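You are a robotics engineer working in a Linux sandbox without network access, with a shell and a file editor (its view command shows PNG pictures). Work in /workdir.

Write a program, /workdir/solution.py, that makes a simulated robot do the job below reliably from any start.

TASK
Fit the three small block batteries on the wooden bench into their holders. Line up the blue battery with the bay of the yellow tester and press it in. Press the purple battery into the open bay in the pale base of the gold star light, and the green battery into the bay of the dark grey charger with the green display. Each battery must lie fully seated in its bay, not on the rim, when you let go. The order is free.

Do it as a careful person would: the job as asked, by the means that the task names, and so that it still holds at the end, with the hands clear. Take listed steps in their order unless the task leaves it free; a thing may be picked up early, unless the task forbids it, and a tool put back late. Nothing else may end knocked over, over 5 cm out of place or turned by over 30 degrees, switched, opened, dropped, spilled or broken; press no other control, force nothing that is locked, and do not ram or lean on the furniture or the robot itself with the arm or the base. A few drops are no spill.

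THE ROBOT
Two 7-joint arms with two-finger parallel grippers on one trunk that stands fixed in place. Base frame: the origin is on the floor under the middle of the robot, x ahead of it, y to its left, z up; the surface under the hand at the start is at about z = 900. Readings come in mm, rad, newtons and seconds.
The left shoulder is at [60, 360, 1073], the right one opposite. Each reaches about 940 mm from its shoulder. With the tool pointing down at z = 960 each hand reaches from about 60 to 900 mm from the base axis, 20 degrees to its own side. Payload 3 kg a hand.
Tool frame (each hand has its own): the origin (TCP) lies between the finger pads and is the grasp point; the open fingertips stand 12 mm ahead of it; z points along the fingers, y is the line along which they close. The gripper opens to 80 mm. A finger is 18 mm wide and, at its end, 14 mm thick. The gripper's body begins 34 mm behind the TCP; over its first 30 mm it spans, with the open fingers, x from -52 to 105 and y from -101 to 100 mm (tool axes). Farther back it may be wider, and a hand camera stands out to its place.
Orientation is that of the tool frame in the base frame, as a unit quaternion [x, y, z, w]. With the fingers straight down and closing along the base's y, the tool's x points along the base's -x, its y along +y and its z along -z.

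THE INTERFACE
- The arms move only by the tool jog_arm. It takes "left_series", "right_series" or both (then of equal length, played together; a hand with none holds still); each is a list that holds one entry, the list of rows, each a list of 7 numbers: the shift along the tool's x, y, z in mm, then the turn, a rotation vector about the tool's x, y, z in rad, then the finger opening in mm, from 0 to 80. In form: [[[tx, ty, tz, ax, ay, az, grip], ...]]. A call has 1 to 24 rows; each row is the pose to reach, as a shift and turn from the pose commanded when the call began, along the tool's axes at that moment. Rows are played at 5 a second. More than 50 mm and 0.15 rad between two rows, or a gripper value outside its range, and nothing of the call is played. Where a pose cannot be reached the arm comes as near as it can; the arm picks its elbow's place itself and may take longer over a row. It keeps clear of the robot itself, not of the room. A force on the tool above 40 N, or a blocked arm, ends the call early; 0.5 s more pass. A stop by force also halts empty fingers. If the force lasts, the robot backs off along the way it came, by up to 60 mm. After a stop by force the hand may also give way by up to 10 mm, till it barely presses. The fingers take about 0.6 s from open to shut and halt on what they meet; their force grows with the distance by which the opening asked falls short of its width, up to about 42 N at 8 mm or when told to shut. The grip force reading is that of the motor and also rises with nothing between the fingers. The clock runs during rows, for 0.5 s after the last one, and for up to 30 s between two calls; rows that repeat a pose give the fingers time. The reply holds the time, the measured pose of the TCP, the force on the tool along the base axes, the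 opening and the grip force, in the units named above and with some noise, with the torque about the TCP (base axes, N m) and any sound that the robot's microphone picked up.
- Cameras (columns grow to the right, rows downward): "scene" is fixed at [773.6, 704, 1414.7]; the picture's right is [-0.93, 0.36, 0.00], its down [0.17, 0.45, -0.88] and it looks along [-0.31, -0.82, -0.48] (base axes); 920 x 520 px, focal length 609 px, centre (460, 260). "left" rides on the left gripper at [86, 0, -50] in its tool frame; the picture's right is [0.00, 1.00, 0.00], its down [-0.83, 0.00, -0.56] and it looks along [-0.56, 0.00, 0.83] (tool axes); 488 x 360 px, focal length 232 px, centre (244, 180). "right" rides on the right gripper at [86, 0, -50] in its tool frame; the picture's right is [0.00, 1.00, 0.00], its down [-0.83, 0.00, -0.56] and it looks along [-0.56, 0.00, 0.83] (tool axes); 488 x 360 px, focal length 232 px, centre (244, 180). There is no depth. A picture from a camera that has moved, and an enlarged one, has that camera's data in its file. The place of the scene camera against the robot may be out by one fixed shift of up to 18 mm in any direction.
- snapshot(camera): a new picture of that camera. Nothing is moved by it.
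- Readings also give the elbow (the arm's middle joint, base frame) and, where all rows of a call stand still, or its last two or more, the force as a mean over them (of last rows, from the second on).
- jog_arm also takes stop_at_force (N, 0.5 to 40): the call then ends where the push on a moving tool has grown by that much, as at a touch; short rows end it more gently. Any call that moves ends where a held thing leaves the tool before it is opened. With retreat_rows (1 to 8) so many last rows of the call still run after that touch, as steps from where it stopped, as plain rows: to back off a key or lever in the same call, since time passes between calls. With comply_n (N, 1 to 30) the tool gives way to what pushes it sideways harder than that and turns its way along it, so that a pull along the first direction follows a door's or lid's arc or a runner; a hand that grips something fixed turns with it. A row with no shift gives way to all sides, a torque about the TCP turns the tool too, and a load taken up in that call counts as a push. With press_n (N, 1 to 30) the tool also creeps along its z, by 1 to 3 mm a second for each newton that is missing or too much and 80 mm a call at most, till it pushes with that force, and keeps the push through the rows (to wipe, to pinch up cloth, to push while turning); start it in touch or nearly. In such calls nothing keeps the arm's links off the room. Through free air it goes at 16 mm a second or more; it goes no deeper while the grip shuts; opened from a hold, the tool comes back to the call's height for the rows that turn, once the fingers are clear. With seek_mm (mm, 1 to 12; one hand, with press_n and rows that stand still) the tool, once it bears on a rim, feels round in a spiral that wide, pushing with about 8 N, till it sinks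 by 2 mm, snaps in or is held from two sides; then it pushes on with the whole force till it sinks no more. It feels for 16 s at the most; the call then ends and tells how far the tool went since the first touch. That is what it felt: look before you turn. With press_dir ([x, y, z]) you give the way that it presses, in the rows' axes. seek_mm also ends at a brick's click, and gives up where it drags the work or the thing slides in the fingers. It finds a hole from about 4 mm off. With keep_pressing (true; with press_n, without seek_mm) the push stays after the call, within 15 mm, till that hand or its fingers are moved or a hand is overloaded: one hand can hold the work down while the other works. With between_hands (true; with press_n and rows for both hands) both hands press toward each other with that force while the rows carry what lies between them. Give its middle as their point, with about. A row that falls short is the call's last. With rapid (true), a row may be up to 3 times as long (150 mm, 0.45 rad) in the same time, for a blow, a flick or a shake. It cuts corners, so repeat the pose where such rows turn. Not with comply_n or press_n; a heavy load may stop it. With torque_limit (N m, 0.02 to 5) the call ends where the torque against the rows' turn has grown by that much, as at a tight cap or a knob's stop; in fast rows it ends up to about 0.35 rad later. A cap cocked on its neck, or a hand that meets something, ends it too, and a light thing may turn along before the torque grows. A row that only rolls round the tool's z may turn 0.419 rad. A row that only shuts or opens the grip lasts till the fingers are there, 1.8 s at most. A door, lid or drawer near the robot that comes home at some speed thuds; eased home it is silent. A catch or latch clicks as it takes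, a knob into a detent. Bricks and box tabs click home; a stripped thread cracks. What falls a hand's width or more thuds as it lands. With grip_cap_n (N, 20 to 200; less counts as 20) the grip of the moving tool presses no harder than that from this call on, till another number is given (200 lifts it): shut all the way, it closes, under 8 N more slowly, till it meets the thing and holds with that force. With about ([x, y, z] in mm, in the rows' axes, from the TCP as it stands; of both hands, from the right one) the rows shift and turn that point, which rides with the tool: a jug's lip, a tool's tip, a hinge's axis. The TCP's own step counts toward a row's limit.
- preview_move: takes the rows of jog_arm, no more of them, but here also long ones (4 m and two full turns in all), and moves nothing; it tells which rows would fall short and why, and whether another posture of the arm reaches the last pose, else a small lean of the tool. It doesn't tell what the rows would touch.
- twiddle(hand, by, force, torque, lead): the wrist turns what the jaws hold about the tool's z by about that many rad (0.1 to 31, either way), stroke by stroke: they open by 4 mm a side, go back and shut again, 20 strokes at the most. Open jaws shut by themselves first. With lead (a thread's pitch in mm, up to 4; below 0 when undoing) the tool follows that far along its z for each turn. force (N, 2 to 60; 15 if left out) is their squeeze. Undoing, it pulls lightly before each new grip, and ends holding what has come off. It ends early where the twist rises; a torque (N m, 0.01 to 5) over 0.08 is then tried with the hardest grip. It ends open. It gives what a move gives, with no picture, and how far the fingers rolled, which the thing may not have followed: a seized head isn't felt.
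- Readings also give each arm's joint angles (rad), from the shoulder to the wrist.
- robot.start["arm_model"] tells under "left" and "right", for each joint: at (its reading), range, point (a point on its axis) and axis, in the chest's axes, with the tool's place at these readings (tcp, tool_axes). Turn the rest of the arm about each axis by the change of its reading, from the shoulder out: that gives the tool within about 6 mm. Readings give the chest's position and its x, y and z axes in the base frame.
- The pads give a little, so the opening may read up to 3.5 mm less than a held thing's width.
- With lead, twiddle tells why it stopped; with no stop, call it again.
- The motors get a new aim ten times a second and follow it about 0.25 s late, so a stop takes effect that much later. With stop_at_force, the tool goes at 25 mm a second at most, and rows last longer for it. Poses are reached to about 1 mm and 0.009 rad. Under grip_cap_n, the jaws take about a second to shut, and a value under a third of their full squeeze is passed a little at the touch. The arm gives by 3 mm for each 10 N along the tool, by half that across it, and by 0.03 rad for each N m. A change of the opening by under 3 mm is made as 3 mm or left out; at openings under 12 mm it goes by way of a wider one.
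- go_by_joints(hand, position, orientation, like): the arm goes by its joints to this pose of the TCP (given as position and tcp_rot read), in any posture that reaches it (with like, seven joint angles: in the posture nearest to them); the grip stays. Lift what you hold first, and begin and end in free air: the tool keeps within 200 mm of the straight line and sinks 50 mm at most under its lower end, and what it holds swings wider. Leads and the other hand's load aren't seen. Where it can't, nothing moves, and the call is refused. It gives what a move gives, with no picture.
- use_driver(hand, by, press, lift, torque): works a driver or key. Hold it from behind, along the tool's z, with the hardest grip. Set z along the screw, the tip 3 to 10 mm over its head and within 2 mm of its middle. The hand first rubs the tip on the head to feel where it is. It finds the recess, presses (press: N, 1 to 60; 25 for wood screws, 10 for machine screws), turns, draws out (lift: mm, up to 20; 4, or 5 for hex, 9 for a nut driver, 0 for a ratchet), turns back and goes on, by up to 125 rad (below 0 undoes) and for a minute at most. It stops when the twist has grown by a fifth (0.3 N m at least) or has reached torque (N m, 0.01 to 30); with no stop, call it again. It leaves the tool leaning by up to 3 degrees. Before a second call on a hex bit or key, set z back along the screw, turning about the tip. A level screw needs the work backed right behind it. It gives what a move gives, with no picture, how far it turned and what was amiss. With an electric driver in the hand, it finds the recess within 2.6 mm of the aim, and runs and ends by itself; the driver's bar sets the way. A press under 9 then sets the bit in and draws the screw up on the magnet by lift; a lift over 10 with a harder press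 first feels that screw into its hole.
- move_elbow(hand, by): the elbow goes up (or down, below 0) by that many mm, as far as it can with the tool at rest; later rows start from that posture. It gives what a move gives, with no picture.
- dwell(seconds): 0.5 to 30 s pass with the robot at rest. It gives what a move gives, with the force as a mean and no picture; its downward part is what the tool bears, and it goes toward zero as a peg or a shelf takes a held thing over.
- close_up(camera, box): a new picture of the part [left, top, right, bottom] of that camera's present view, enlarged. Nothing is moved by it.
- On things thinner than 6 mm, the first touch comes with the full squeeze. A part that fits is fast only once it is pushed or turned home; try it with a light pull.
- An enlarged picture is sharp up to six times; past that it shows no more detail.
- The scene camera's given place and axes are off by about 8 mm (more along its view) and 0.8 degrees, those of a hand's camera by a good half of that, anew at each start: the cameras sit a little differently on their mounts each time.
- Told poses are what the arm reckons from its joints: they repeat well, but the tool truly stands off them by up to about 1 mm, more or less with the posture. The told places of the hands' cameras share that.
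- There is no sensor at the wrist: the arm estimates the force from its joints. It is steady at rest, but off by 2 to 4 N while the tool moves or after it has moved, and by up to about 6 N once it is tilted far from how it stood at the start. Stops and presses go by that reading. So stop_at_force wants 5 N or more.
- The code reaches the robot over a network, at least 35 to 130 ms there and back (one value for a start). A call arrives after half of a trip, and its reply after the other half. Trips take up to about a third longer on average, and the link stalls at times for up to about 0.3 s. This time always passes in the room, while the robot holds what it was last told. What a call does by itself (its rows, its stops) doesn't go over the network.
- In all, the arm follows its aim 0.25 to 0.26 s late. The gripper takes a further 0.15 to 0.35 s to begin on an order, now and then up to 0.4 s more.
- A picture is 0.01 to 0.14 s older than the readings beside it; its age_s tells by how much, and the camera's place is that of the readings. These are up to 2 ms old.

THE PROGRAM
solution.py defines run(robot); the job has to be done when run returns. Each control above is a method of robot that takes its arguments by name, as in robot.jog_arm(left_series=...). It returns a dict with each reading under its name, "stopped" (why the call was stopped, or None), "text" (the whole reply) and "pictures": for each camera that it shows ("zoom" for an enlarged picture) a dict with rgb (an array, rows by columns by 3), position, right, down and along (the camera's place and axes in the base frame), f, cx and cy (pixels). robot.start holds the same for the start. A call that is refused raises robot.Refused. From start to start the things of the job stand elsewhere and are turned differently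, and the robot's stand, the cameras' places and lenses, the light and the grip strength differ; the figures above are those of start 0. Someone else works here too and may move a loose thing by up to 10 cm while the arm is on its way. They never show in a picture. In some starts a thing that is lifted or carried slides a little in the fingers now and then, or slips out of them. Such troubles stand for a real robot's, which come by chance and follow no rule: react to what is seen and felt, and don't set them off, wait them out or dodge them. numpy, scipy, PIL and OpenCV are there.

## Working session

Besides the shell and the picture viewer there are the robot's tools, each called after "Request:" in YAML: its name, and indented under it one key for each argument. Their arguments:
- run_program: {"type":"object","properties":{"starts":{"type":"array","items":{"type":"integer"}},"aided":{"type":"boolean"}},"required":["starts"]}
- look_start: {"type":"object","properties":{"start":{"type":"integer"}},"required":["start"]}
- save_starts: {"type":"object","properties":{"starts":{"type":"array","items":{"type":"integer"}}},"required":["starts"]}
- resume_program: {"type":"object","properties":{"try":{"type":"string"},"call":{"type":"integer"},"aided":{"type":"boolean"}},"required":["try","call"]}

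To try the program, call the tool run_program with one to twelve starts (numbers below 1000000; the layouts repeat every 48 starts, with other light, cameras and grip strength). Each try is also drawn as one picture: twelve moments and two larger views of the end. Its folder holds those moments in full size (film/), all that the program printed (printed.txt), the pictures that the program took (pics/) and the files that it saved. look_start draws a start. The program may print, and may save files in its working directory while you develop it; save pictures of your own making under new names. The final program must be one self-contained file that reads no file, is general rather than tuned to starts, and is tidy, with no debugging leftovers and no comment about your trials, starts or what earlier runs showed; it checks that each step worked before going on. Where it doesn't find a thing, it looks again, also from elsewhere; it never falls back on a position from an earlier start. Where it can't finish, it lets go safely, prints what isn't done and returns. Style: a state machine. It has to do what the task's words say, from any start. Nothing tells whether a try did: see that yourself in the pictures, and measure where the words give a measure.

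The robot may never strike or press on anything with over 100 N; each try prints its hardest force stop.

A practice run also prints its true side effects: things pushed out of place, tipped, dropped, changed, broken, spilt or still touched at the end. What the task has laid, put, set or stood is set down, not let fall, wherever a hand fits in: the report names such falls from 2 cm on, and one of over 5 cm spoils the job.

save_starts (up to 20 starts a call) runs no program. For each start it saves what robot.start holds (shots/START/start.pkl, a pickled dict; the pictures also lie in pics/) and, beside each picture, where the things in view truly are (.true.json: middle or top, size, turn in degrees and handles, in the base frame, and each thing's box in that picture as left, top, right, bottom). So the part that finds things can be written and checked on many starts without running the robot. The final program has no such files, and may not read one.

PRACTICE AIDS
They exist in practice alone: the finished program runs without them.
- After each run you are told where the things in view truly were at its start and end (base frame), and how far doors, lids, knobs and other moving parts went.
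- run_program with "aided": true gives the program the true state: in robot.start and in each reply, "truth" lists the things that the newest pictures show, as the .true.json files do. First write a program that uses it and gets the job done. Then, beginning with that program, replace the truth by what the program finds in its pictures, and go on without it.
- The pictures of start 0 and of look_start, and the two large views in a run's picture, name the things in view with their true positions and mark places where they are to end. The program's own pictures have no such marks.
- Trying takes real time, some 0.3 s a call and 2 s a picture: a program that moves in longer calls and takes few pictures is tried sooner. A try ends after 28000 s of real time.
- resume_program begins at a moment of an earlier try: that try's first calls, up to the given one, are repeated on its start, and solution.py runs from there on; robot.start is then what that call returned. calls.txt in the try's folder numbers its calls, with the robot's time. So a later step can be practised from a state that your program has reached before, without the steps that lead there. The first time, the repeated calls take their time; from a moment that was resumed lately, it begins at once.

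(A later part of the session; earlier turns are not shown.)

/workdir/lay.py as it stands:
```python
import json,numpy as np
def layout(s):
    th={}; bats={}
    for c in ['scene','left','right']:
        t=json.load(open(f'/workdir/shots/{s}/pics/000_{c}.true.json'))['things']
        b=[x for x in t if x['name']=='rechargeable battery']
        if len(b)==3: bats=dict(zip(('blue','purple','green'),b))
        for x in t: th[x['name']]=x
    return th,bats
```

```bash
cd /workdir && cat p3_job.py
```

```text
# ---------------------------------------------------------------- grips

HIGH_GRIP = 11.9        # fingertips over the battery's underside: above the contacts, below its rounding
SEAT = np.array([-1.5, 0, BODY[2] / 2])     # the middle of a seated battery's body in its bay
OVER_BAY = 16           # a carried battery's underside over the bay's floor
PRESS = 12              # newtons

# The bay is only 1 mm longer than the battery, so that goes in with its terminals dipped, slides up
# to the contacts and then comes down level: its shift along the bay, its height and its dip.
INSERTION = [(0, 0, OVER_BAY, 0), (-2.2, 0, 12, 8), (-2.2, 0, 6.3, 8), (1, 0, 6.3, 8), (0.7, 0, 3.3, 2),
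             (0.4, 0, 0.5, 0)]

# How to take a battery: the hand, the body's axis along which the fingers close (index and sign),
# the hand's tilt, the fingertips' height over the underside, and the gap at each open finger.
Grip = namedtuple('Grip', 'hand axis sign tilt height gap')


def bay_grip(hand):
    return Grip(hand, 0, 1, WORK_TILT, HIGH_GRIP, 7)


def underside(battery):
    return battery[2, 3] - BODY[np.abs(battery[2, :3]).argmax()] / 2


def grip_width(grip):
    """What the fingers close on; low down at the ends they meet the terminals."""
    return BODY[grip.axis] + TERMINALS * (grip.axis == 0 and grip.height < HIGH_GRIP)


def grip_opening(grip):
    return grip_width(grip) + 2 * grip.gap


def grip_points(grip):
    return hand_points(grip_width(grip), grip_opening(grip))


def grip_stance(grip, battery):
    x, y, _ = place(battery, ((grip_width(grip) - BODY[grip.axis]) / 2, 0, 0))
    z = underside(battery) + grip.height + tip_drop(grip.tilt)
    return grip.hand.wound([x, y, z, heading(battery, grip.axis) + 90 * grip.sign, grip.tilt])


def stance_for(hand, load, tilt, middle, yaw):
    """The stance that has the middle of a held battery at that point and its terminals at that yaw."""
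    stance = np.array([0, 0, 0, yaw - heading(tool_pose([0, 0, 0, 0, tilt]) @ load), tilt], float)
    stance[:3] = middle - (tool_pose(stance) @ load)[:3, 3]
    return hand.wound(stance)


def is_seated(battery, bay, allowance):
    """Resting on the rim, the clip or the contacts, a battery has its middle over 3 mm too high."""
    off = place(inv(bay), battery[:3, 3]) - SEAT
    return (norm(off[:2]) < 12 and -4 < off[2] < allowance and slant(battery) < 8
            and abs(wrap(heading(battery) - heading(bay))) < 20)


# ---------------------------------------------------------------- the job

VIEWPOINTS = [(690, 200), (690, -260), (690, -20), (570, 330), (570, 70), (570, -130), (570, -390),
              (720, 400), (720, 90), (720, -440), (470, 200), (470, -200)]
MOST_LOOKS = 24         # at one battery, before it is given up


class Job:
    """The state machine.  Each state is a method that returns the next state."""

    def __init__(self, robot):
        self.hands = [Hand(robot, 'left'), Hand(robot, 'right')]
        self.bays, self.batteries = {}, {}      # poses, by the battery's colour
        self.seated, self.given_up = set(), {}
        self.looks = Counter()
        self.reviewed = False
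        self.hand = self.hands[0]               # the hand at work
        self.colour = None                      # the battery at work
        self.grip = None
        self.for_bay = False                    # whether that grip is the one for the bay
        self.load = None                        # the battery's pose in the hand
        self.false_starts = 0                   # plans made since a battery was last gripped
        self.misses = 0                         # of this load at the bay
        self.hindrances = 0                     # since the last look at a battery

    def run(self):
        state = self.survey
        while state:
            try:
                state = state()
            except Hindered:
                self.hindrances += 1
                state = self.recover if self.hindrances < 6 else self.abort
        for colour, holder in HOLDERS.items():
            if colour not in self.seated:
                reason = self.given_up.get(colour, 'the arm could not move on')
                print(f'Not done: the {colour} battery is not seated in the {holder.name}; {reason}.')

    # ---- states

    def survey(self):
        """Look over the bench from place after place till cameras, bays and batteries are known."""
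        for x, y in VIEWPOINTS:
            if all(hand.calibrated for hand in self.hands) and not self.missing():
                break
            with suppress(NoWay):
                self.take(self.hand_for((x, y)))
                self.travel(self.route([x, y, BENCH + 230, 0, WORK_TILT]), 80)
                self.observe()
        for colour in self.missing():
            self.given_up[colour] = 'it or its holder was not found'
        return self.choose

    def choose(self):
        """Take up the battery that has been tried least."""
        waiting = [colour for colour in HOLDERS if colour not in self.seated and colour not in self.given_up]
        if not waiting:
            return self.finish if self.reviewed else self.review
        self.colour = min(waiting, key=lambda colour: self.looks[colour])
        return self.locate

    def locate(self):
        """See from straight above how the battery lies."""
        colour, self.hindrances = self.colour, 0
        self.looks[colour] += 1
        if self.looks[colour] > MOST_LOOKS:
            self.given_up[colour] = 'every try to grip and fit it failed'
            return self.choose
        belief = self.batteries[colour]
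        self.go_above(belief[:3, 3])
        if colour not in self.observe():
            del self.batteries[colour]
            return self.survey
        if norm((self.batteries[colour] - belief)[:2, 3]) > 25:
            return self.locate
        view = self.hand.look_at(self.batteries[colour][:3, 3], 55)
        rough, _ = spot_battery(view, colour, self.bays)
        battery = None if rough is None else fit_battery(view, colour, rough, [20, 20, 10, 0.05, 0.05, 0.3])
        if battery is None:
            return self.locate
        self.batteries[colour] = orient(view, battery, belief)
        return self.check if self.at_bay() else self.plan

    def plan(self):
        """Choose the grip for the bay if the battery lies right for it, or else one to lay it out."""
        battery = self.batteries[self.colour]
        plans = chain([(grip, None) for grip in self.bay_grips(battery)], self.lay_out_plans(battery))
        passed_over = self.false_starts // 2 % 3        # a grip that keeps failing makes way for the next
        workable = list(islice((plan for plan in islice(plans, 12) if self.can_do(*plan)), passed_over + 1))
        if not workable:
            self.looks[self.colour] += 5
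            return self.choose
        self.grip, spot = workable[-1]
        self.for_bay = spot is None
        self.false_starts += 1
        return self.approach

    def approach(self):
        """Bring the open fingers round the battery, looking again on the way down."""
        hand, grip = self.grip.hand, self.grip
        self.take(hand)
        self.travel(self.route(grip_stance(grip, self.batteries[self.colour]))[:-1], grip_opening(grip))
        for _ in range(3 if self.for_bay else 1):
            belief = self.batteries[self.colour]
            battery = fit_battery(hand.look_at(belief[:3, 3], 42), self.colour, belief, [5, 5, 2, 0.02, 0.02, 0.1])
            if battery is None or norm((battery - belief)[:3, 3]) > 7:
                return self.withdraw
            self.batteries[self.colour] = battery
            stance = grip_stance(grip, battery)
            off = stance - hand.stance
            if abs(off[2]) < 0.5 and norm(off[:2]) < 1.2:
                break
            if off[2] < -10:
                hand.move(raised(stance, 16))
            if not hand.feel(stance, 3):
                return self.withdraw
        return self.pick_up

    def pick_up(self):
        """Shut the fingers and make sure that they have the battery."""
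        hand = self.hand
        hand.grip(0)
        if not hand.holds() or not -3.5 < hand.width - BODY[self.grip.axis] < TERMINALS + 2:
            hand.grip(grip_opening(self.grip))
            return self.withdraw
        self.false_starts = self.misses = 0
        self.load = inv(hand.tool) @ self.batteries[self.colour]
        self.load[1, 3] = -self.load[1, 0] * max(hand.width - BODY[0], 0) / 2       # the jaws centre it
        return self.carry if self.for_bay else self.lay_out

    def lay_out(self):
        """Carry the battery to a free spot before its holder, turned for the grip for the bay."""
        for _, spot in self.spots(self.hand, self.load, self.hand.stance[4])[:8]:
            with suppress(NoWay):
                self.bring(*self.route(raised(spot, 12)))
                return self.set_down
        raise NoWay

    def set_down(self):
        """Lower the battery till it touches, and let go."""
        hand = self.hand
        height = place(hand.tool @ self.load, CORNERS * (BODY - ROUNDING * 0.3))[:, 2].min() - BENCH
        hand.feel(raised(hand.stance, -height - 0.7), 1.6)
        self.let_go()
        return self.withdraw

    def carry(self):
        """Bring the battery up to its holder, and see that the holder is still there."""
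        hand, colour = self.hand, self.colour
        self.bring(*self.route(self.before_bay(125)))
        bay = fit_bay(hand.look_at(self.bays[colour][:3, 3], 45), self.bays[colour])
        if bay is None:
            self.observe()
            return self.miss(self.carry)
        self.bays[colour] = bay
        return self.line_up

    def line_up(self):
        """Just short of the bay, see it and the held battery in one picture and line them up."""
        hand, colour = self.hand, self.colour
        for _ in range(3):
            self.bring(self.before_bay(34))
            view = hand.look_at(place(self.bays[colour], (0, -15, 15)), 46)
            bay, battery = fit_bay(view, self.bays[colour]), self.see_load(view)
            if battery is None or slant(battery) > 14:
                return self.lay_out
            height = hand.stance[2] - tip_drop(hand.stance[4]) - underside(battery)
            if height < HIGH_GRIP - 2.5:
                return self.lay_out
            if bay is None:
                return self.miss(self.carry)
            self.bays[colour] = bay
            if abs(place(inv(bay), battery[:3, 3])[0] - SEAT[0]) < 1.5:
                break
        return self.insert

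    def insert(self):
        """Lower the battery into the bay and press it home; let go only if it is seen to be seated."""
        hand, bay = self.hand, self.bays[self.colour]
        above = self.before_bay(0)
        self.bring(above)
        tool = inv(bay @ frame(SEAT + (0, 0, OVER_BAY))) @ tool_pose(above)
        tools = [bay @ frame(SEAT + row[:3]) @ turn('y', row[3]) @ tool for row in in_steps(INSERTION, 1.6, 3)]
        hand.play(tools, stop_at_force=TOUCH)
        if hand.stance[2] < above[2] - OVER_BAY + 4:
            hand.press_down(PRESS)
        battery = self.see_load(hand.look_at(place(bay, SEAT), 42))
        if battery is None or not is_seated(battery, bay, 2.7):
            self.bring(raised(hand.stance, above[2] - hand.stance[2]))
            return self.miss(self.line_up)
        self.let_go()
        hand.move(raised(hand.stance, HOVER))
        return self.check

    def check(self):
        """With the fingers off it, see from close above that the battery lies flat on the bay's floor."""
        hand, colour, bay = self.hand, self.colour, self.bays[self.colour]
        stance = [*place(bay, (0, -camera_ahead(WORK_TILT), 62)), heading(bay) + 90, WORK_TILT]
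        hand.move(hand.wound(stance))
        view = hand.look_at(place(bay, SEAT), 38)
        battery = fit_battery(view, colour, self.batteries[colour], [5, 5, 5, 0.03, 0.03, 0.1])
        if battery is None:
            return self.locate
        self.batteries[colour] = battery = orient(view, battery, battery)
        if not is_seated(battery, bay, 2):
            return self.plan
        self.seated.add(colour)
        return self.choose

    def review(self):
        """See once more that each battery is in its bay, since someone else works here too."""
        self.reviewed = True
        for colour in [colour for colour in reversed(HOLDERS) if colour in self.seated and colour != self.colour]:
            self.colour = colour
            self.go_above(self.bays[colour][:3, 3])
            if colour not in self.observe() or not self.at_bay():
                self.seated.remove(colour)
        return self.choose

    def withdraw(self):
        """Lift the empty hand clear."""
        hand, self.load = self.hand, None
        if hand.stance[2] < TRAVEL_HEIGHT - HOVER:
            hand.move(hand.drawn_in(raised(hand.stance, HOVER)))
        return self.locate if self.colour in self.batteries else self.survey

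    def recover(self):
        """After a hindrance: put a held battery down, or note where it left the hand, and look anew."""
        if self.load is None:
            return self.withdraw
        if self.hand.holds():
            return self.lay_out if self.hindrances < 3 else self.set_down
        self.batteries[self.colour] = self.hand.tool @ self.load
        return self.withdraw

    def abort(self):
        """The arm is hindered again and again: put down what it holds, and stop."""
        if self.load is not None and self.hand.holds():
            with suppress(Hindered):
                self.set_down()
        return self.finish

    def finish(self):
        for hand in self.hands:
            with suppress(Hindered):
                self.park(hand)

    # ---- looking

    def missing(self):
        return [colour for colour in HOLDERS
                if colour not in self.given_up and not (colour in self.bays and colour in self.batteries)]

    def at_bay(self):
        return norm(self.batteries[self.colour][:2, 3] - place(self.bays[self.colour], SEAT)[:2]) < 12

    def observe(self):
        """Note from a wide view what is new or has been moved; gives the batteries in view."""
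        view, seen = self.hand.look(), []
        if not self.hand.calibrated:
            return seen
        for colour in HOLDERS:
            rough, known = find_holder(view, colour), self.bays.get(colour)
            if rough is not None and (known is None or norm((rough - known)[:2, 3]) > 15):
                bay = fit_bay(self.hand.look_at(rough[:3, 3], 55), rough)
                if bay is not None:
                    self.bays[colour] = bay
                elif known is not None and norm(rough[:2, 3] - view.eye[:2]) < 60:    # its bay may be filled
                    self.bays[colour] = rough
        for colour in HOLDERS:
            rough, misfit = spot_battery(view, colour, self.bays)
            known = self.batteries.get(colour)
            if rough is not None and (colour != self.colour or self.load is None):
                seen.append(colour)
                if known is None or colour == self.colour or misfit < 3 and norm((rough - known)[:2, 3]) > 8:
                    self.batteries[colour] = rough
        return seen

    def see_load(self, view):
        """Where the held battery is, which may have slid in the fingers; None if it is not seen there."""
        battery = fit_battery(view, self.colour, view.tool @ self.load, [0.15, 3, 1.5, 0.12, 0.02, 0.03])
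        if battery is not None:
            self.load = inv(view.tool) @ battery
            self.load[1, 3] = 0
        return battery

    # ---- moving

    def hand_for(self, point):
        return self.hands[0 if point[1] > 0 else 1]

    def take(self, hand):
        """Make this the hand at work, in a good posture and with the other one out of its way."""
        for each in self.hands:
            if each is not hand or each.twisted():
                self.park(each)
        self.hand = hand

    def park(self, hand):
        """Rest a hand at its side.  A twisted arm may fall short on the way there."""
        if norm(hand.stance - hand.rest) > 10:
            self.hand = hand
            way = next(self.ways(hand, hand.stance, hand.rest), None)
            if way is None:
                raise NoWay
            with suppress(Hindered):
                hand.move(*way)
        if norm((hand.stance - hand.rest)[:3]) > 150:
            raise Hindered('the hand did not get to its resting place')
        if hand.twisted() or norm(hand.stance - hand.rest) > 10:
            hand.untwist()

    def travel(self, way, opening):
        """Take the empty hand along a way, setting its fingers once it is up."""
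        hand = self.hand
        if hand.opening != opening and hand.stance[2] < TRAVEL_HEIGHT - HOVER:
            hand.move(*way[:2])
            way = way[2:]
        hand.opening = float(opening)
        hand.move(*way)

    def go_above(self, point):
        """Have a camera look straight down on a point, or as nearly so as there is room."""
        self.take(self.hand_for(point))
        for back, yaw in product((0, 30, 70), (self.hand.bearing(point), 0)):
            x, y, _ = place(level(point, yaw), (-camera_ahead(LOOK_TILT) - back, 0, 0))
            with suppress(NoWay):
                return self.travel(self.route([x, y, TRAVEL_HEIGHT, yaw, LOOK_TILT]), 80)
        raise NoWay

    def bring(self, *way):
        """Follow a way; the battery must still be in the fingers at its end."""
        self.hand.move(*way)
        if not self.hand.holds():
            raise Hindered('the battery slipped out')

    def let_go(self):
        self.batteries[self.colour], self.load = self.hand.tool @ self.load, None
        self.hand.grip(min(self.hand.width + 11, 80))

    def before_bay(self, distance):
        """The stance that holds the battery in line with its bay, that far in front and above the rim."""
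        bay = self.bays[self.colour]
        middle = place(bay, SEAT + (0, -distance, OVER_BAY))
        return stance_for(self.hand, self.load, WORK_TILT, middle, heading(bay))

    def miss(self, again):
        """Try a state again, or after three misses put the battery down to start afresh."""
        self.misses += 1
        return again if self.misses < 3 else self.lay_out

    # ---- planning

    def obstacles(self):
        boxes = [(bay, np.array([x0, y0, -50]), np.array([x1, y1, top]))
                 for colour, bay in self.bays.items() for x0, x1, y0, y1, top in HOLDERS[colour].blocks]
        half = BODY / 2 + (TERMINALS, 1, 1)
        return boxes + [(pose, -half, half) for colour, pose in self.batteries.items() if colour != self.colour]

    def ways(self, hand, start, goal, load=None):
        """An empty hand travels high; a battery is carried just over what lies in its way."""
        if load is None:
            points, lowest = hand_points(60, 60), TRAVEL_HEIGHT
        else:
            width = np.abs(load[1, :3]) @ BODY
            points, lowest = hand_points(width, width, load), min(start[2] + 15, BENCH + 45)
        return find_ways(hand, start, goal, points, self.obstacles(), lowest)

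    def route(self, goal):
        """A clear way in reach for the hand at work."""
        for way in islice(self.ways(self.hand, self.hand.stance, goal, self.load), 4):
            if self.hand.reaches(way):
                return way
        raise NoWay

    def bay_grips(self, battery):
        """The grips by which a battery at this pose can go straight into its bay."""
        bay, grips = self.bays[self.colour], []
        if slant(battery) < 8 and abs(wrap(heading(battery) - heading(bay))) < 45:
            for hand in sorted(self.hands, key=lambda hand: -hand.outward * (bay + battery)[1, 3]):
                grip = bay_grip(hand)
                stances = [grip_stance(grip, pose) for pose in (battery, bay @ frame(SEAT + (0, 0, OVER_BAY)))]
                if hand.leeway(stances).min() > 5 and clearance(stances[0], grip_points(grip), self.obstacles()) > 5:
                    grips.append(grip)
        return grips

    def spots(self, hand, load, tilt):
        """Stances that set a held battery down before its holder, with their costs, the best first.

        A battery whose label is not up is also rolled over in the hand, so that it tips a face on.
        """
        bay, options = self.bays[self.colour], []
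        label_up = (tool_pose([0, 0, 0, 0, tilt]) @ load)[2, 2] > 0.7
        for end_tilt in [tilt] + [end for end in (tilt - 70, tilt + 70) if -26 < end < 46 and not label_up]:
            held = tool_pose([0, 0, 0, 0, end_tilt]) @ load
            half_height = np.abs(held[2, :3]) @ BODY / 2
            for x, y, twist in product(range(-150, 151, 50), (-115, -165, -205), (0, -30, 30, -90, 90, 180)):
                middle = [*place(bay, (x, y, 0))[:2], BENCH + half_height]
                cost = abs(x) / 40 - y / 50 + abs(twist) / 15 + 25 * (abs(twist) > 45) - 40 * held[2, 2]
                options.append((cost, stance_for(hand, load, end_tilt, middle, heading(bay) + twist),
                                grip_stance(bay_grip(hand), level(middle, heading(bay) + twist))))
        costs, stances, next_stances = (np.array(column) for column in zip(*options))
        obstacles = self.obstacles()
        gaps = clearance(stances, hand_points(25, 60, load), obstacles)
        next_gaps = clearance(next_stances, grip_points(bay_grip(hand)), obstacles)
        around = clearance(stances, load[None, :3, 3], obstacles)
        leeway = hand.leeway(raised(stances, HOVER))
        costs = costs - np.minimum(gaps, 15) - np.minimum(leeway, 20) / 4 - around / 2 + 25 * (next_gaps < 12)
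        usable = (gaps > 4) & (around > 30) & (leeway > 0) & (stances[:, 2] - tip_drop(stances[:, 4]) > BENCH + 1)
        return [(costs[i], stances[i]) for i in np.argsort(costs) if usable[i]]

    def lay_out_plans(self, battery):
        """Pairs of a grip and a stance to set the battery down, the best first."""
        obstacles, ranked, plans = self.obstacles(), [], []
        axes = np.delete(np.arange(3), np.abs(battery[2, :3]).argmax())
        for hand, axis, height, gap in product(self.hands, axes, (3, 6, 8.5, 10.5, 12.5), (7, 3.5)):
            grips = [Grip(hand, axis, sign, tilt, height, gap) for sign in (1, -1) for tilt in range(-25, 46, 5)]
            stances, points = np.array([grip_stance(grip, battery) for grip in grips]), grip_points(grips[0])
            gaps = clearance(stances, points, obstacles)
            leeway = np.minimum(hand.leeway(stances), hand.leeway(raised(stances, HOVER)))
            sideways = place(tool_pose(stances), points)[..., 1] * np.sign(battery[1, 3])
            costs = (-2 * np.minimum(gaps, 8) - np.minimum(leeway, 20) / 4 + np.abs(stances[:, 4]) / 10
                     + height ** 2 / 20 + (axis == 0) - gap / 2 + sideways.max(1) / 40 + 2 * (hand is not self.hand))
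            ranked += [(cost, grip) for cost, grip, ok in zip(costs, grips, (gaps > 0.5) & (leeway > 0)) if ok]
        kinds = set()
        for cost, grip in sorted(ranked, key=lambda entry: entry[0]):
            rolls = slant(battery) > 45 and grip.tilt in (-25, 45)
            kind = grip.hand, grip.axis, grip.sign, (grip.tilt, grip.height) if rolls else grip.tilt // 25
            if kind not in kinds:
                kinds.add(kind)
                load = inv(tool_pose(grip_stance(grip, battery))) @ battery
                plans += [(cost + more, grip, spot) for more, spot in self.spots(grip.hand, load, grip.tilt)[:1]]
        for _, grip, spot in sorted(plans, key=lambda plan: plan[0]):
            yield grip, spot

    def can_do(self, grip, spot):
        """Whether there is a way to the grip, and from there to the spot or, with none, into the bay."""
        hand, battery = grip.hand, self.batteries[self.colour]
        self.take(hand)
        stance = grip_stance(grip, battery)
        if spot is None:
            spot = grip_stance(grip, self.bays[self.colour] @ frame(SEAT))
        there = next(self.ways(hand, hand.stance, stance), None)
        onward = next(self.ways(hand, stance, spot, inv(tool_pose(stance)) @ battery), None)
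        return bool(there and onward) and hand.reaches(there + onward)


def run(robot):
    Job(robot).run()
```

```bash
cd /workdir && cat p1_vision.py
```

```text
"""Fit the blue, purple and green block batteries into the bays of their holders.

A state machine (Job) takes one battery at a time.  The hand cameras are calibrated on the
finger pads and then place batteries and bays by fitting their edges.  A battery goes into its
bay held high up by its ends, so that the fingers stay above the rim; one that does not lie
right for that grip is first laid out in front of its holder.

Lengths are in mm and angles in degrees.  A pose is a 4 x 4 matrix.  A battery's x points to its
terminals and its z out of its label.  A bay's origin is the middle of its floor, its x points to
the brass contacts and its y to the back of the holder.
"""
from collections import Counter, namedtuple
from contextlib import suppress
from itertools import chain, islice, product

import cv2
import numpy as np
from numpy.linalg import inv, norm
from scipy.ndimage import gaussian_filter1d, map_coordinates
from scipy.optimize import least_squares
from scipy.spatial.transform import Rotation

BENCH = 900.0
BODY = np.array([43.1, 25.5, 16.5])     # a battery without its terminals
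ROUNDING = 2.3                          # of the body's edges
TERMINALS = 4.0                         # how far they stand out
CORNERS = np.array(list(product((-0.5, 0.5), repeat=3)))

# A battery's paint: range of hue, least saturation, and a mix of R, G, B in which it stands out.
Paint = namedtuple('Paint', 'hues saturation mix')
PAINTS = {'blue': Paint((204, 238), 0.38, (-1, 0, 1)),
          'green': Paint((88, 160), 0.27, (-1, 1, 0)),
          'purple': Paint((245, 310), 0.27, (0, -1, 1))}

# A holder: the height of its bay's floor over the bench, its look from above as patches
# (x0, x1, y0, y1, RGB), and as blocks (x0, x1, y0, y1, top) its solid parts and the room that is
# left to its neighbours at the ends of the bench; all in the bay's frame.
Holder = namedtuple('Holder', 'name floor patches blocks')
WOOD, BLACK = (170, 140, 100), (45, 45, 46)
BAY_PATCH, BAY_BLOCK = (-29, 29, -18, 18, BLACK), (-29, 29, -18, 18, 11.5)
DISPLAY = (-11, -52, 0)                 # of the charger; it is as green as the battery
HOLDERS = {
    'blue': Holder('yellow tester', 30.7,
                   [(-49, 49, -121, 27, (185, 150, 50)), BAY_PATCH,
                    (-32, 32, -61, -34, (100, 112, 105)), (-11, 11, -102, -80, (160, 60, 60))],
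                   [(-50, 50, -120, 30, -0.7), BAY_BLOCK, (-14, 14, -105, -77, 5),
                    (-450, -355, -300, 0, 112), (-430, -235, -65, 200, 190)]),
    'green': Holder('charger', 32.7,
                    [(-50, 50, -81, 38, (66, 68, 72)), BAY_PATCH, (-34, 12, -60, -44, (45, 100, 60))],
                    [(-50, 50, -80, 40, -0.7), BAY_BLOCK]),
    'purple': Holder('star light', 22.7,
                     [(-65, 133, -47, 75, (175, 172, 166)), BAY_PATCH, (86, 105, -19, 0, BLACK)],
                     [(-65, 135, -45, 115, -0.7), BAY_BLOCK, (83, 107, -22, 2, 5),
                      (-39, 39, 24, 48, 64), (-108, 178, 58, 115, 330), (280, 480, -20, 200, 280)])}


# ---------------------------------------------------------------- poses

def frame(position=(0, 0, 0), axes=np.eye(3)):
    pose = np.eye(4)
    pose[:3, :3], pose[:3, 3] = axes, position
    return pose


def step(six):
    """The pose of a shift and a rotation vector (in rad)."""
    return frame(six[:3], Rotation.from_rotvec(six[3:]).as_matrix())


def step_between(start, end):
    change = inv(start) @ end
    return np.r_[change[:3, 3], Rotation.from_matrix(change[:3, :3]).as_rotvec()]


def turn(axis, angle):
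    return frame(axes=Rotation.from_euler(axis, angle, degrees=True).as_matrix())


def level(position, yaw):
    return frame(position) @ turn('z', yaw)


def place(pose, points):
    """Points given in a pose's frame (or in those of a stack of poses), seen from outside."""
    points = np.asarray(points, float)
    origin = pose[..., :3, 3] if pose.ndim == 2 else pose[..., None, :3, 3]
    return points @ np.swapaxes(pose[..., :3, :3], -1, -2) + origin


def heading(pose, axis=0):
    return np.degrees(np.arctan2(pose[1, axis], pose[0, axis]))


def slant(pose):
    """How far the pose's z leans from the upright."""
    return np.degrees(np.arccos(np.clip(pose[2, 2], -1, 1)))


def wrap(angle):
    return (angle + 180) % 360 - 180


# ---------------------------------------------------------------- pictures

CAMERA_MOUNT = frame((86, 0, -50), [[0, -0.8269, -0.5624], [1, 0, 0], [0, -0.5624, 0.8269]])


class Camera:
    """A pinhole camera at a pose."""

    def __init__(self, pose, picture):
        self.pose, self.eye = pose, pose[:3, 3]
        self.focal = picture['f']
        self.centre = np.array([picture['cx'], picture['cy']]) - 0.5

    def project(self, points):
        local = (points - self.eye) @ self.pose[:3, :3]
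        return self.centre + self.focal * local[..., :2] / np.maximum(local[..., 2:], 1)

    def cast(self, pixel, height):
        """The point at that height which the pixel shows."""
        ray = self.pose[:3, :3] @ np.r_[(pixel - self.centre) / self.focal, 1]
        return self.eye + ray * (height - self.eye[2]) / min(ray[2], -0.1)

    def scale(self, point):
        """Pixels to a mm at a point."""
        return self.focal / max((point - self.eye) @ self.pose[:3, 2], 1)


class View(Camera):
    """A picture of a hand camera that truly sits at `mount` on its tool."""

    def __init__(self, picture, mount):
        axes = Rotation.from_matrix(np.stack([picture[k] for k in ('right', 'down', 'along')], 1))
        self.tool = frame(picture['position'], axes.as_matrix()) @ inv(CAMERA_MOUNT)
        super().__init__(self.tool @ mount, picture)
        self.rgb = cv2.GaussianBlur(picture['rgb'].astype(np.float32), (0, 0), 0.7)
        self.brightness = np.log(self.rgb.mean(2) + 10)
        self.hsv = cv2.cvtColor(self.rgb / 255, cv2.COLOR_RGB2HSV)

    def painted(self, colour):
        hue, saturation, value = cv2.split(self.hsv)
        low, high = PAINTS[colour].hues
        return (hue > low) & (hue < high) & (saturation > 0.22) & (saturation * value > 0.06)

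    def flatten(self, image, pose, half, pitch):
        """The image redrawn on the x-y plane of a pose: columns along x, rows along y."""
        xs, ys = (np.arange(-h, h + 1e-6, pitch) for h in half)
        grid = np.stack(np.broadcast_arrays(xs, ys[:, None], 0), -1)
        pixels = self.project(place(pose, grid)).astype(np.float32)
        outside = np.median(image[::8, ::8], axis=(0, 1)).tolist()
        return cv2.remap(image, pixels, None, cv2.INTER_LINEAR, borderValue=outside)


def sample(image, pixels):
    return map_coordinates(image, [pixels[..., 1], pixels[..., 0]], order=1, cval=np.nan)


# An edge of a model is three rows: its two ends, and the direction to its brighter side.

def search_edges(view, image, edges, guess, ranges):
    """The step from the guess, out of a grid of steps, that has the edges most bright-on-dark."""
    steps = np.array(list(product(*ranges)), float)
    poses = np.tile(np.eye(4), (len(steps), 1, 1))
    poses[:, :3, :3], poses[:, :3, 3] = Rotation.from_rotvec(steps[:, 3:]).as_matrix(), steps[:, :3]
    poses = guess @ poses
    bright, dark = (sample(image, view.project(place(poses, edges[:, :2].mean(1) + side * edges[:, 2])))
                    for side in (1.2, -1.2))
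    return poses[np.nan_to_num(np.clip(bright - dark, -0.2, 0.4)).sum(1).argmax()]


def trace_edges(view, image, edges, pose, reach):
    """Where, within `reach` pixels of each edge, the image rises most: pixel, normal, weight."""
    ends = view.project(place(pose, edges[:, :2]))
    along = ends[:, 1] - ends[:, 0]
    normal = along[:, ::-1] * [1, -1] / (norm(along, axis=1, keepdims=True) + 1e-9)
    brighter = view.project(place(pose, edges[:, 0] + edges[:, 2])) - ends[:, 0]
    normal *= np.sign(np.sum(normal * brighter, axis=1, keepdims=True))
    offsets = np.arange(-reach - 2, reach + 2.01, 0.25)
    points = ends[:, :1] + np.linspace(0, 1, 9)[:, None] * along[:, None]
    profile = sample(image, points[:, :, None] + offsets[:, None] * normal[:, None, None]).mean(1)
    rise = 4 * np.nan_to_num(gaussian_filter1d(profile, 2.5, axis=1, order=1))[:, 8:-8]
    offsets = offsets[8:-8]
    best = (rise * (1 - 0.5 * (offsets / reach) ** 2)).argmax(1)
    weight = np.clip(rise[np.arange(len(edges)), best] / 0.025 - 1, 0, 1)
    return ends.mean(1) + offsets[best, None] * normal, normal, weight


def fit_edges(view, image, model, pose, guess, spread, reaches):
    """Move a pose till the edges that model(pose) gives lie on those of the image.

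    `spread` says how far the result may be expected to differ from the guess (mm and rad), and
    `reaches` how far to look in each round.  Gives the pose and the share of edges that were met.
    """
    for reach in reaches:
        edges = model(pose)
        middles = edges[:, :2].mean(1)
        reach = max(1.5, reach * view.scale(place(pose, middles.mean(0))))
        found, normal, weight = trace_edges(view, image, edges, pose, reach)

        def misfit(moved):
            return np.sum((view.project(place(moved, middles)) - found) * normal, axis=1) / reach

        def residuals(six):
            moved = pose @ step(six)
            error = 4 * weight * misfit(moved)
            return np.r_[np.sign(error) * np.sqrt(np.log1p(error ** 2)), step_between(guess, moved) / spread]

        best = least_squares(residuals, np.zeros(6), x_scale=[1, 1, 1, 0.02, 0.02, 0.02], max_nfev=15)
        pose = pose @ step(best.x)
    return pose, np.mean(weight * (np.abs(misfit(pose)) < 0.5))


# ---------------------------------------------------------------- the hand camera's true place

def pad_edges():
    """The outline of the two dark pads of the open gripper, in the frame of the camera's mount."""
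    edges = np.array([[(8, 41.5, 10.5), (8, 47, 10.5), (0, 0, 1)],
                      [(8.75, 49.05, 8), (8.75, 49.05, 2), (0, 1, 0)],
                      [(8.75, 49.05, 2), (8.75, 49.05, -4), (0, 1, 0)],
                      [(6, 47, -6), (0, 47, -6), (0, 1, 0)],
                      [(0, 47, -6), (-5.5, 47, -6), (0, 1, 0)],
                      [(-8.75, 41, -4.7), (-8.75, 44.5, -4.7), (0, 0, -1)],
                      [(-8.75, 40.05, -4), (-8.75, 40.05, -1), (0, -1, 0)]])
    edges = np.concatenate([edges, edges * [1, -1, 1]])
    edges[:, :2] -= CAMERA_MOUNT[:3, 3]
    return edges @ CAMERA_MOUNT[:3, :3]


def calibrate(picture):
    """The camera's true pose on the tool, from a picture of the open fingers; None if unclear."""
    view, edges = View(picture, CAMERA_MOUNT), pad_edges()
    shifts = np.arange(-12, 12.1), np.arange(-12, 12.1), np.arange(-20, 20.1, 2)
    pose = search_edges(view, view.brightness, edges, view.pose, (*shifts, [0], [0], [0]))
    pose, met = fit_edges(view, view.brightness, lambda _: edges, pose, view.pose,
                          [4, 4, 6, 0.007, 0.007, 0.007], (2.5, 1.2, 0.7))
    return CAMERA_MOUNT @ inv(pose) @ view.pose if met > 0.65 else None


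# ---------------------------------------------------------------- holders

def tints(rgb):
    red, green, blue = cv2.split(np.log(np.float32(rgb) + 12))
    return cv2.merge([(red + green + blue) / 3, (red + green) / 2 - blue, red - green])


def find_holder(view, colour):
    """The rough pose of the bay for that colour of battery in a wide view, or None."""
    holder, pitch, half = HOLDERS[colour], 3, 330
    low = np.array(holder.patches[0][0:4:2]) - 30
    high = np.array(holder.patches[0][1:4:2]) + 30
    image = cv2.GaussianBlur(tints(view.rgb), (0, 0), 1)
    middle = view.cast(view.centre, BENCH + holder.floor)

    def match(yaw, sides=(0, 0)):
        drawing = np.full((*(high - low)[::-1], 3), WOOD, np.float32)
        for number, (x0, x1, y0, y1, rgb) in enumerate(holder.patches):
            for dx, dy in np.linspace((0, 0), sides, 1 if number else 4).astype(int) - low:
                drawing[y0 + dy:y1 + dy, x0 + dx:x1 + dx] = rgb
        template, plane = tints(cv2.blur(drawing, (5, 5))[::pitch, ::pitch]), level(middle, yaw)
        scores = cv2.matchTemplate(view.flatten(image, plane, (half, half), pitch), template, cv2.TM_CCOEFF_NORMED)
        _, score, _, corner = cv2.minMaxLoc(scores)
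        return score, yaw, plane @ frame((*(np.array(corner) * pitch - half - low), 0))

    _, rough, pose = max(match(yaw) for yaw in range(-180, 180, 10))
    eye = place(inv(pose), view.eye)
    sides = np.clip(eye[:2] * holder.floor / (eye[2] + holder.floor), -28, 28)
    score, _, pose = max(match(yaw, sides) for yaw in range(rough - 10, rough + 11, 2))
    return pose if score > 0.62 else None


def metal_edges():
    """The outlines of a bay's two brass contacts and of its steel clip."""
    edges = []
    for x0, x1, y0, y1, z in ((24.65, 27.55, 1.25, 11.7, 11.3), (24.65, 27.55, -11.7, -1.25, 11.3),
                              (-26.2, -23.7, -7.9, 7.9, 8.0)):
        cuts = np.linspace(y0 + 1, y1 - 1, int((y1 - y0) / 3.9) + 1)
        for x, inward in ((x0, 1), (x1, -1)):
            edges += [[(x, a, z), (x, b, z), (inward, 0, 0)] for a, b in zip(cuts, cuts[1:])]
        for y, inward in ((y0, 1), (y1, -1)):
            edges += [[(x0 + 0.6, y, z), (x1 - 0.6, y, z), (0, inward, 0)]]
    return np.array(edges)


def fit_bay(view, guess):
    """The pose of an empty bay that lies within about 10 mm of the guess, or None."""
    edges, shifts = metal_edges(), np.arange(-10, 10.1, 0.8)
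    pose = search_edges(view, view.brightness, edges, guess,
                        (shifts, shifts, (-5, 0, 5), [0], [0], np.radians(np.arange(-9, 10, 3))))
    pose, met = fit_edges(view, view.brightness, lambda _: edges, pose, guess,
                          [20, 20, 3, 0.002, 0.002, 0.3], (1.5, 0.9, 0.6))
    return level(pose[:3, 3], heading(pose)) if met > 0.65 else None


# ---------------------------------------------------------------- batteries

def ground_behind(view, pixel, bays):
    """The height of the holder, or else the bench, on which a battery seen at that pixel lies."""
    for colour, bay in bays.items():
        x, y, _ = place(inv(bay), view.cast(pixel, bay[2, 3] + BODY[2] / 2))
        x0, x1, y0, y1, _ = HOLDERS[colour].blocks[0]
        if x0 < x < x1 and y0 < y < y1:
            return bay[2, 3]
    return BENCH


def spot_battery(view, colour, bays):
    """The rough pose of a battery anywhere in a view, and its outline's misfit (infinite if unseen)."""
    mask = view.painted(colour).astype(np.uint8)
    outlines, _ = cv2.findContours(mask, cv2.RETR_EXTERNAL, cv2.CHAIN_APPROX_SIMPLE)
    angles = np.radians(np.arange(0, 180, 15))
    across = np.array([np.cos(angles), np.sin(angles)])
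    turns = np.array([turn('z', yaw) @ lie for yaw in range(0, 180, 6)
                      for lie in (frame(), turn('x', 90), turn('y', -90))])
    shapes = place(turns, CORNERS * (BODY - ROUNDING * 0.8))
    shapes[..., 2] = np.maximum(shapes[..., 2], 0)
    half_heights = np.abs(turns[:, 2, :3]) @ BODY / 2
    sightings = [(None, np.inf)]
    for hull in (cv2.convexHull(outline)[:, 0] for outline in outlines if cv2.contourArea(outline) > 30):
        moments = cv2.moments(hull)
        pixel = np.array([moments['m10'], moments['m01']]) / moments['m00']
        ground = ground_behind(view, pixel, bays)
        point = view.cast(pixel, ground)
        area = moments['m00'] / view.scale(point) ** 2
        inside = (cv2.fillConvexPoly(np.zeros_like(mask), hull, 1) & mask) > 0
        display = 'green' in bays and area < 900 and norm(point - place(bays['green'], DISPLAY)) < 20
        if display or not 200 < area < 4000 or np.median(view.hsv[inside, 1]) < PAINTS[colour].saturation:
            continue
        centres = np.array([view.cast(pixel, ground + 1.4 * half) - (0, 0, 0.4 * half) for half in half_heights])
        widths = np.ptp(view.project(shapes + centres[:, None]) @ across, axis=1)
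        misfits = np.sqrt(np.mean((widths - np.ptp(hull @ across, axis=0) - 1.5) ** 2, axis=1))
        misfits = misfits / view.scale(point) + (half_heights - BODY[2] / 2) / 8
        best = misfits.argmin()
        sightings.append((frame(centres[best]) @ turns[best], misfits[best]))
    return min(sightings, key=lambda sighting: sighting[1])


def top_edges(view, pose):
    """The edges of a battery's upper face that hide the side below them.

    The sides mirror the wood and have no clear colour, so an edge above a side in view is left out.
    """
    core, eye, edges = BODY / 2 - ROUNDING, place(inv(pose), view.eye), []
    upright = np.abs(pose[2, :3]).argmax()
    up = np.eye(3)[upright] * np.sign(pose[2, upright])
    for axis, sign in product(np.delete(np.eye(3), upright, 0), (-1, 1)):
        side = sign * np.cross(axis, up)
        middle, half = (side + up) * core, axis @ core
        angle = np.arctan2((eye - middle) @ up, (middle - eye) @ side)
        if angle < np.radians(93):
            cuts = np.linspace(-half, half, int(half / 2.2) + 1)[:, None] * axis
            cuts += middle + ROUNDING * (np.sin(angle) * side + np.cos(angle) * up)
            edges += [(a, b, -side) for a, b in zip(cuts, cuts[1:])]
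    return np.array(edges)


def fit_battery(view, colour, guess, spread):
    """The pose of a battery that lies within a few mm of the guess, or None."""
    mask = view.painted(colour)
    if mask.sum() < 100:
        return None
    image = view.rgb @ np.float32(PAINTS[colour].mix)
    image = np.maximum(image / np.median(image[mask]), -0.2)
    pose, met = fit_edges(view, image, lambda pose: top_edges(view, pose), guess, guess, spread, (6, 3, 1.5, 0.8))
    return pose if met > 0.75 else None


def read_label(view, pose):
    """+1 if the face on the pose's +z bears the label, reading along +x; -1 if against; else 0."""
    face = view.flatten(view.rgb.min(2), pose @ frame((0, 0, BODY[2] / 2)), (17, 6), 0.5)
    ink = (face > 1.35 * np.percentile(face, 30))[4:-4].mean(0)
    first, back, ahead, last = (ink[34 + 2 * x0:34 + 2 * x1].mean() for x0, x1 in ((-14, -8), (-6, -2), (2, 6), (8, 14)))
    return int(np.sign(back - ahead)) if min(first, last, abs(back - ahead)) > 0.15 else 0


def orient(view, pose, belief):
    """Of the four ways to lie with the same outline: the one its label shows, or the likeliest."""
    ways = [pose] + [pose @ turn(axis, 180) for axis in 'xyz']
    for way in ways:
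        if way[2, 2] > 0.7 and read_label(view, way) > 0:
            return way
    blank = [way for way in ways if way[2, 2] <= 0.7]
    return min(blank, key=lambda way: norm(step_between(belief, way)[3:]))
```

```bash
cd /workdir && cat dev_tail.py build.sh sm.py t20.py && ls runs | tail -12 && ls runs/017_start237 && tail -c 3500 runs/017_start237/log.txt
```

```text
# ======== development only
import time as _time, traceback as _tb
np.set_printoptions(precision=1, suppress=True, linewidth=200)
def log(*a):
    with open('log.txt', 'a') as f: print(*a, file=f)
def _p(P): return None if P is None else '%s yaw %.1f sl %.1f' % (P[:3, 3], heading(P), slant(P))
def _wrap_state(name):
    f = getattr(Job, name)
    def g(self):
        t = _time.process_time(); log('==', name, self.colour, self.hand.side, self.hand.stance, self.hand.joints)
        try: r = f(self)
        except Hindered as e: log('   HINDERED', repr(e)); raise
        except Exception: log('CRASH', _tb.format_exc()); raise
        if name == 'plan' and self.grip: log('   grip', self.grip.hand.side, self.grip[1:], 'for_bay', self.for_bay, 'cpu %.1f' % (_time.process_time() - t))
        if name == 'pick_up': log('   width', self.hand.width, self.hand.squeeze)
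        return r
    g.__name__ = name; setattr(Job, name, g)
for _n in STATES: _wrap_state(_n)
def _wrap_fn(name, show):
    f = globals()[name]
    def g(*a):
        r = f(*a); show(a, r); return r
    globals()[name] = g
def _show_bat(a, r):
    s = '' if r is None else 'h %.1f' % (a[0].tool[2, 3] - tip_drop(np.degrees(np.arctan2(a[0].tool[2, 0], -a[0].tool[2, 2]))) - underside(r))
    log('   bat', _p(r), s, '' if r is not None else 'guess ' + _p(a[2]))
_wrap_fn('fit_battery', _show_bat)
_wrap_fn('fit_bay', lambda a, r: log('   bay', _p(r), '' if r is not None else 'guess ' + _p(a[1])))
_wrap_fn('calibrate', lambda a, r: log('   cal', None if r is None else step_between(CAMERA_MOUNT, r)[:3]))
_wrap_fn('is_seated', lambda a, r: log('   seated', r, place(inv(a[1]), a[0][:3, 3]) - SEAT))
_call = Hand.call
def _call2(self, control, steps, **o):
    r = _call(self, control, steps, **o)
    if 'fall short' in r['text']: log('   PREVIEW', r['text'][:230].replace('\n', ' '))
    elif r.get('stopped') or 'out of reach' in r['text']: log('   STOP', r.get('stopped'), r.get(self.side + '_position'), r.get(self.side + '_force'), r.get(self.side + '_gripper_width'), r['text'][:160].replace('\n', ' '))
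    elif 'press_n' in o: log('   press', r[self.side + '_position'], r[self.side + '_force'], r[self.side + '_gripper_width'])
    return r
Hand.call = _call2
_untwist = Hand.untwist
def _untwist2(self):
    j = self.joints; _untwist(self); log('   UNTWIST', self.side, j, self.joints, self.stance)
Hand.untwist = _untwist2
cd /workdir
cat p1_vision.py p2_motion.py p3_job.py > final.py
cp final.py solution.py
if [ "$1" != final ]; then
python - >> solution.py <<'P'
import re
s=open('p3_job.py').read(); s=s[s.index('# ---- states'):s.index('# ---- looking')]
print('STATES =',re.findall(r'def (\w+)\(self\)',s))
P
cat dev_tail.py $1 >> solution.py; fi
python -c "import solution"
# condensed logs: python sm.py 'runs/014_*'
import sys,glob,re
A={'survey':'SURVEY','choose':'','locate':'L','plan':'P','approach':'A','pick_up':'G','lay_out':'lay','set_down':'set','carry':'C','line_up':'line','insert':'ins','check':'chk','review':'|rev','withdraw':'w','recover':'REC','abort':'ABORT','finish':'fin'}
for d in sorted(glob.glob(sys.argv[1])):
    out=[]; col=None; last=None
    for l in open(d+'/log.txt'):
        w=l.split()
        if not w: continue
        t=None
        if w[0]=='==':
            if w[1] not in('choose','survey','finish','review') and w[2]!=col: col=w[2]; out.append('|'+col.upper())
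            t=A.get(w[1],w[1])
        elif w[0]=='HINDERED': t='<'+l.strip()[9:60].replace('Hindered','')+'>'
        elif w[0]=='PREVIEW': t='pv'
        elif w[0]=='STOP': t='(stop)'
        elif w[0]=='CRASH': t='CRASH'
        elif w[0] in('bat','bay','cal') and w[1]=='None': t=w[0]+'?'
        elif w[0]=='seated' and w[1]=='False': t='notseated'
        elif w[0]=='UNTWIST': t='u'
        if t and not(t==last=='pv'): out.append(t)
        if t: last=t
    s=' '.join(out); nu=out.count('u'); s=s.replace(' u ',' ').replace(' u ',' ')+' u%d'%nu
    s=s.replace('L P A G lay set w ','LAY ').replace('L P A G C line ins chk','FIT').replace('L chk','ok')
    s=re.sub(r'(( \S+){1,8}?)\1{2,}',r' {\1 }*',s)
    print(d.split('/')[-1],s[:int(sys.argv[2]) if len(sys.argv)>2 else 700])
# Monte Carlo coverage of the planner near the holders
import pickle,time,sys
from final import *
from lay import layout
np.set_printoptions(precision=0,suppress=True,linewidth=190)
class R: pass
r=R(); r.start=pickle.load(open('shots/0/start.pkl','rb'))
def job(t):
    J=Job(r)
    for c,o in(('blue',(0,0,930.7)),('green',(-23,-210,932.7)),('purple',(-10,-495,922.7))): J.bays[c]=level(np.add([*t,0],o),-90)
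    for h in J.hands: h.reaches=lambda w:True; h.stance=h.rest
    return J
def gap(J,B):
    pts=place(B,[(x,y,0) for x in np.linspace(-22,26,9) for y in (-13,0,13)])
    return min(np.maximum(lo-place(inv(P),pts),place(inv(P),pts)-hi)[:,:2].max(1).min() for P,lo,hi in J.obstacles() if hi[2]<0)
if __name__=='__main__':
    g=[]
    for s in range(48):
        th,b=layout(s); t=th['battery tester bay']['top'][:2]; J=job(t)
        g+=[(gap(J,level([*b[c]['centre'][:2],908],b[c]['yaw'])),*np.subtract(b[c]['centre'][:2],t),*b[c]['centre'][:2]) for c in b]
    g=np.array(g); print('gaps',np.sort(g[:,0])[:25]); print(g.min(0),g.max(0))
    rng=np.random.default_rng(int(sys.argv[1])); n=0; bad=0
    while n<int(sys.argv[2]):
        t=rng.choice([803,853,903]),rng.choice([150,200,250]); J=job(t)
        p=np.array([rng.uniform(-170,30),rng.uniform(-720,200)]); B=level([*(p+t),908.25],rng.uniform(-180,180))
        if not 12<gap(J,B)<70 or B[0,3]>890: continue
        n+=1; c=rng.choice(list(HOLDERS)); J.colour=c; J.batteries={c:B}; J.hand=J.hand_for(B[:3,3]); res=None
        for k,(g,spot) in enumerate(islice(chain([(g,None) for g in J.bay_grips(B)],J.lay_out_plans(B)),12)):
            if J.can_do(g,spot): res=g; break
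        if res is None: bad+=1; print('NONE',t,p,round(heading(B)),'gap %.0f'%gap(J,B))
    print(bad,n)
016_start135
016_start141
017_start199
017_start200
017_start202
017_start203
017_start208
017_start215
017_start219
017_start225
017_start231
017_start237
calls.txt
film
film.png
log.txt
pics
printed.txt
solution.py
aw purple left [ 872.4  109.  1049.9  -17.1   19.9] [ 0.5  1.  -0.5  0.8  0.4  1.1 -3.3]
== locate purple left [ 872.4  109.  1049.9  -17.1   19.9] [ 0.5  1.  -0.5  0.8  0.4  1.1 -3.3]
   HINDERED NoWay()
== recover purple left [ 872.4  109.  1049.9  -17.1   19.9] [ 0.5  1.  -0.5  0.8  0.4  1.1 -3.3]
== withdraw purple left [ 872.4  109.  1049.9  -17.1   19.9] [ 0.5  1.  -0.5  0.8  0.4  1.1 -3.3]
== locate purple left [ 872.4  109.  1049.9  -17.1   19.9] [ 0.5  1.  -0.5  0.8  0.4  1.1 -3.3]
   HINDERED NoWay()
== recover purple left [ 872.4  109.  1049.9  -17.1   19.9] [ 0.5  1.  -0.5  0.8  0.4  1.1 -3.3]
== withdraw purple left [ 872.4  109.  1049.9  -17.1   19.9] [ 0.5  1.  -0.5  0.8  0.4  1.1 -3.3]
== locate purple left [ 872.4  109.  1049.9  -17.1   19.9] [ 0.5  1.  -0.5  0.8  0.4  1.1 -3.3]
   HINDERED NoWay()
== recover purple left [ 872.4  109.  1049.9  -17.1   19.9] [ 0.5  1.  -0.5  0.8  0.4  1.1 -3.3]
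== withdraw purple left [ 872.4  109.  1049.9  -17.1   19.9] [ 0.5  1.  -0.5  0.8  0.4  1.1 -3.3]
== locate purple left [ 872.4  109.  1049.9  -17.1   19.9] [ 0.5  1.  -0.5  0.8  0.4  1.1 -3.3]
   HINDERED NoWay()
== recover purple left [ 872.4  109.  1049.9  -17.1   19.9] [ 0.5  1.  -0.5  0.8  0.4  1.1 -3.3]
== withdraw purple left [ 872.4  109.  1049.9  -17.1   19.9] [ 0.5  1.  -0.5  0.8  0.4  1.1 -3.3]
== locate purple left [ 872.4  109.  1049.9  -17.1   19.9] [ 0.5  1.  -0.5  0.8  0.4  1.1 -3.3]
   HINDERED NoWay()
== recover purple left [ 872.4  109.  1049.9  -17.1   19.9] [ 0.5  1.  -0.5  0.8  0.4  1.1 -3.3]
== withdraw purple left [ 872.4  109.  1049.9  -17.1   19.9] [ 0.5  1.  -0.5  0.8  0.4  1.1 -3.3]
== locate purple left [ 872.4  109.  1049.9  -17.1   19.9] [ 0.5  1.  -0.5  0.8  0.4  1.1 -3.3]
== choose purple left [ 872.4  109.  1049.9  -17.1   19.9] [ 0.5  1.  -0.5  0.8  0.4  1.1 -3.3]
== locate blue left [ 872.4  109.  1049.9  -17.1   19.9] [ 0.5  1.  -0.5  0.8  0.4  1.1 -3.3]
   bat [939.2  84.7 910.7] yaw 121.1 sl 2.6 h 133.1 
== plan blue left [ 850.1  112.7 1050.   -17.6   20. ] [ 0.6  0.8 -0.5  1.   0.4  1.  -3.3]
   grip left (np.int64(0), -1, 30, 3, 3.5) for_bay False cpu 0.3
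== choose blue left [ 850.1  112.7 1050.   -17.6   20. ] [ 0.6  0.8 -0.5  1.   0.4  1.  -3.3]
== locate blue left [ 850.1  112.7 1050.   -17.6   20. ] [ 0.6  0.8 -0.5  1.   0.4  1.  -3.3]
   bat [939.   84.7 911.3] yaw 121.0 sl 0.9 h 132.5 
== plan blue left [ 850.1  112.7 1050.   -17.6   20. ] [ 0.6  0.8 -0.5  1.   0.4  1.  -3.3]
   grip left (np.int64(0), -1, 30, 3, 3.5) for_bay False cpu 0.3
== choose blue left [ 850.1  112.7 1050.   -17.6   20. ] [ 0.6  0.8 -0.5  1.   0.4  1.  -3.3]
== locate blue left [ 850.1  112.7 1050.   -17.6   20. ] [ 0.6  0.8 -0.5  1.   0.4  1.  -3.3]
   bat [939.3  84.9 910.6] yaw 121.0 sl 2.5 h 133.3 
== plan blue left [ 850.2  112.9 1050.1  -17.1   20. ] [ 0.6  0.8 -0.5  1.   0.4  1.  -3.3]
   grip left (np.int64(0), -1, 30, 3, 3.5) for_bay False cpu 0.3
== choose blue left [ 850.2  112.9 1050.1  -17.1   20. ] [ 0.6  0.8 -0.5  1.   0.4  1.  -3.3]
== locate blue left [ 850.2  112.9 1050.1  -17.1   20. ] [ 0.6  0.8 -0.5  1.   0.4  1.  -3.3]
== choose blue left [ 850.2  112.9 1050.1  -17.1   20. ] [ 0.6  0.8 -0.5  1.   0.4  1.  -3.3]
== review blue left [ 850.2  112.9 1050.1  -17.1   20. ] [ 0.6  0.8 -0.5  1.   0.4  1.  -3.3]
== choose blue left [ 850.2  112.9 1050.1  -17.1   20. ] [ 0.6  0.8 -0.5  1.   0.4  1.  -3.3]
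== finish blue left [ 850.2  112.9 1050.1  -17.1   20. ] [ 0.6  0.8 -0.5  1.   0.4  1.  -3.3]
```

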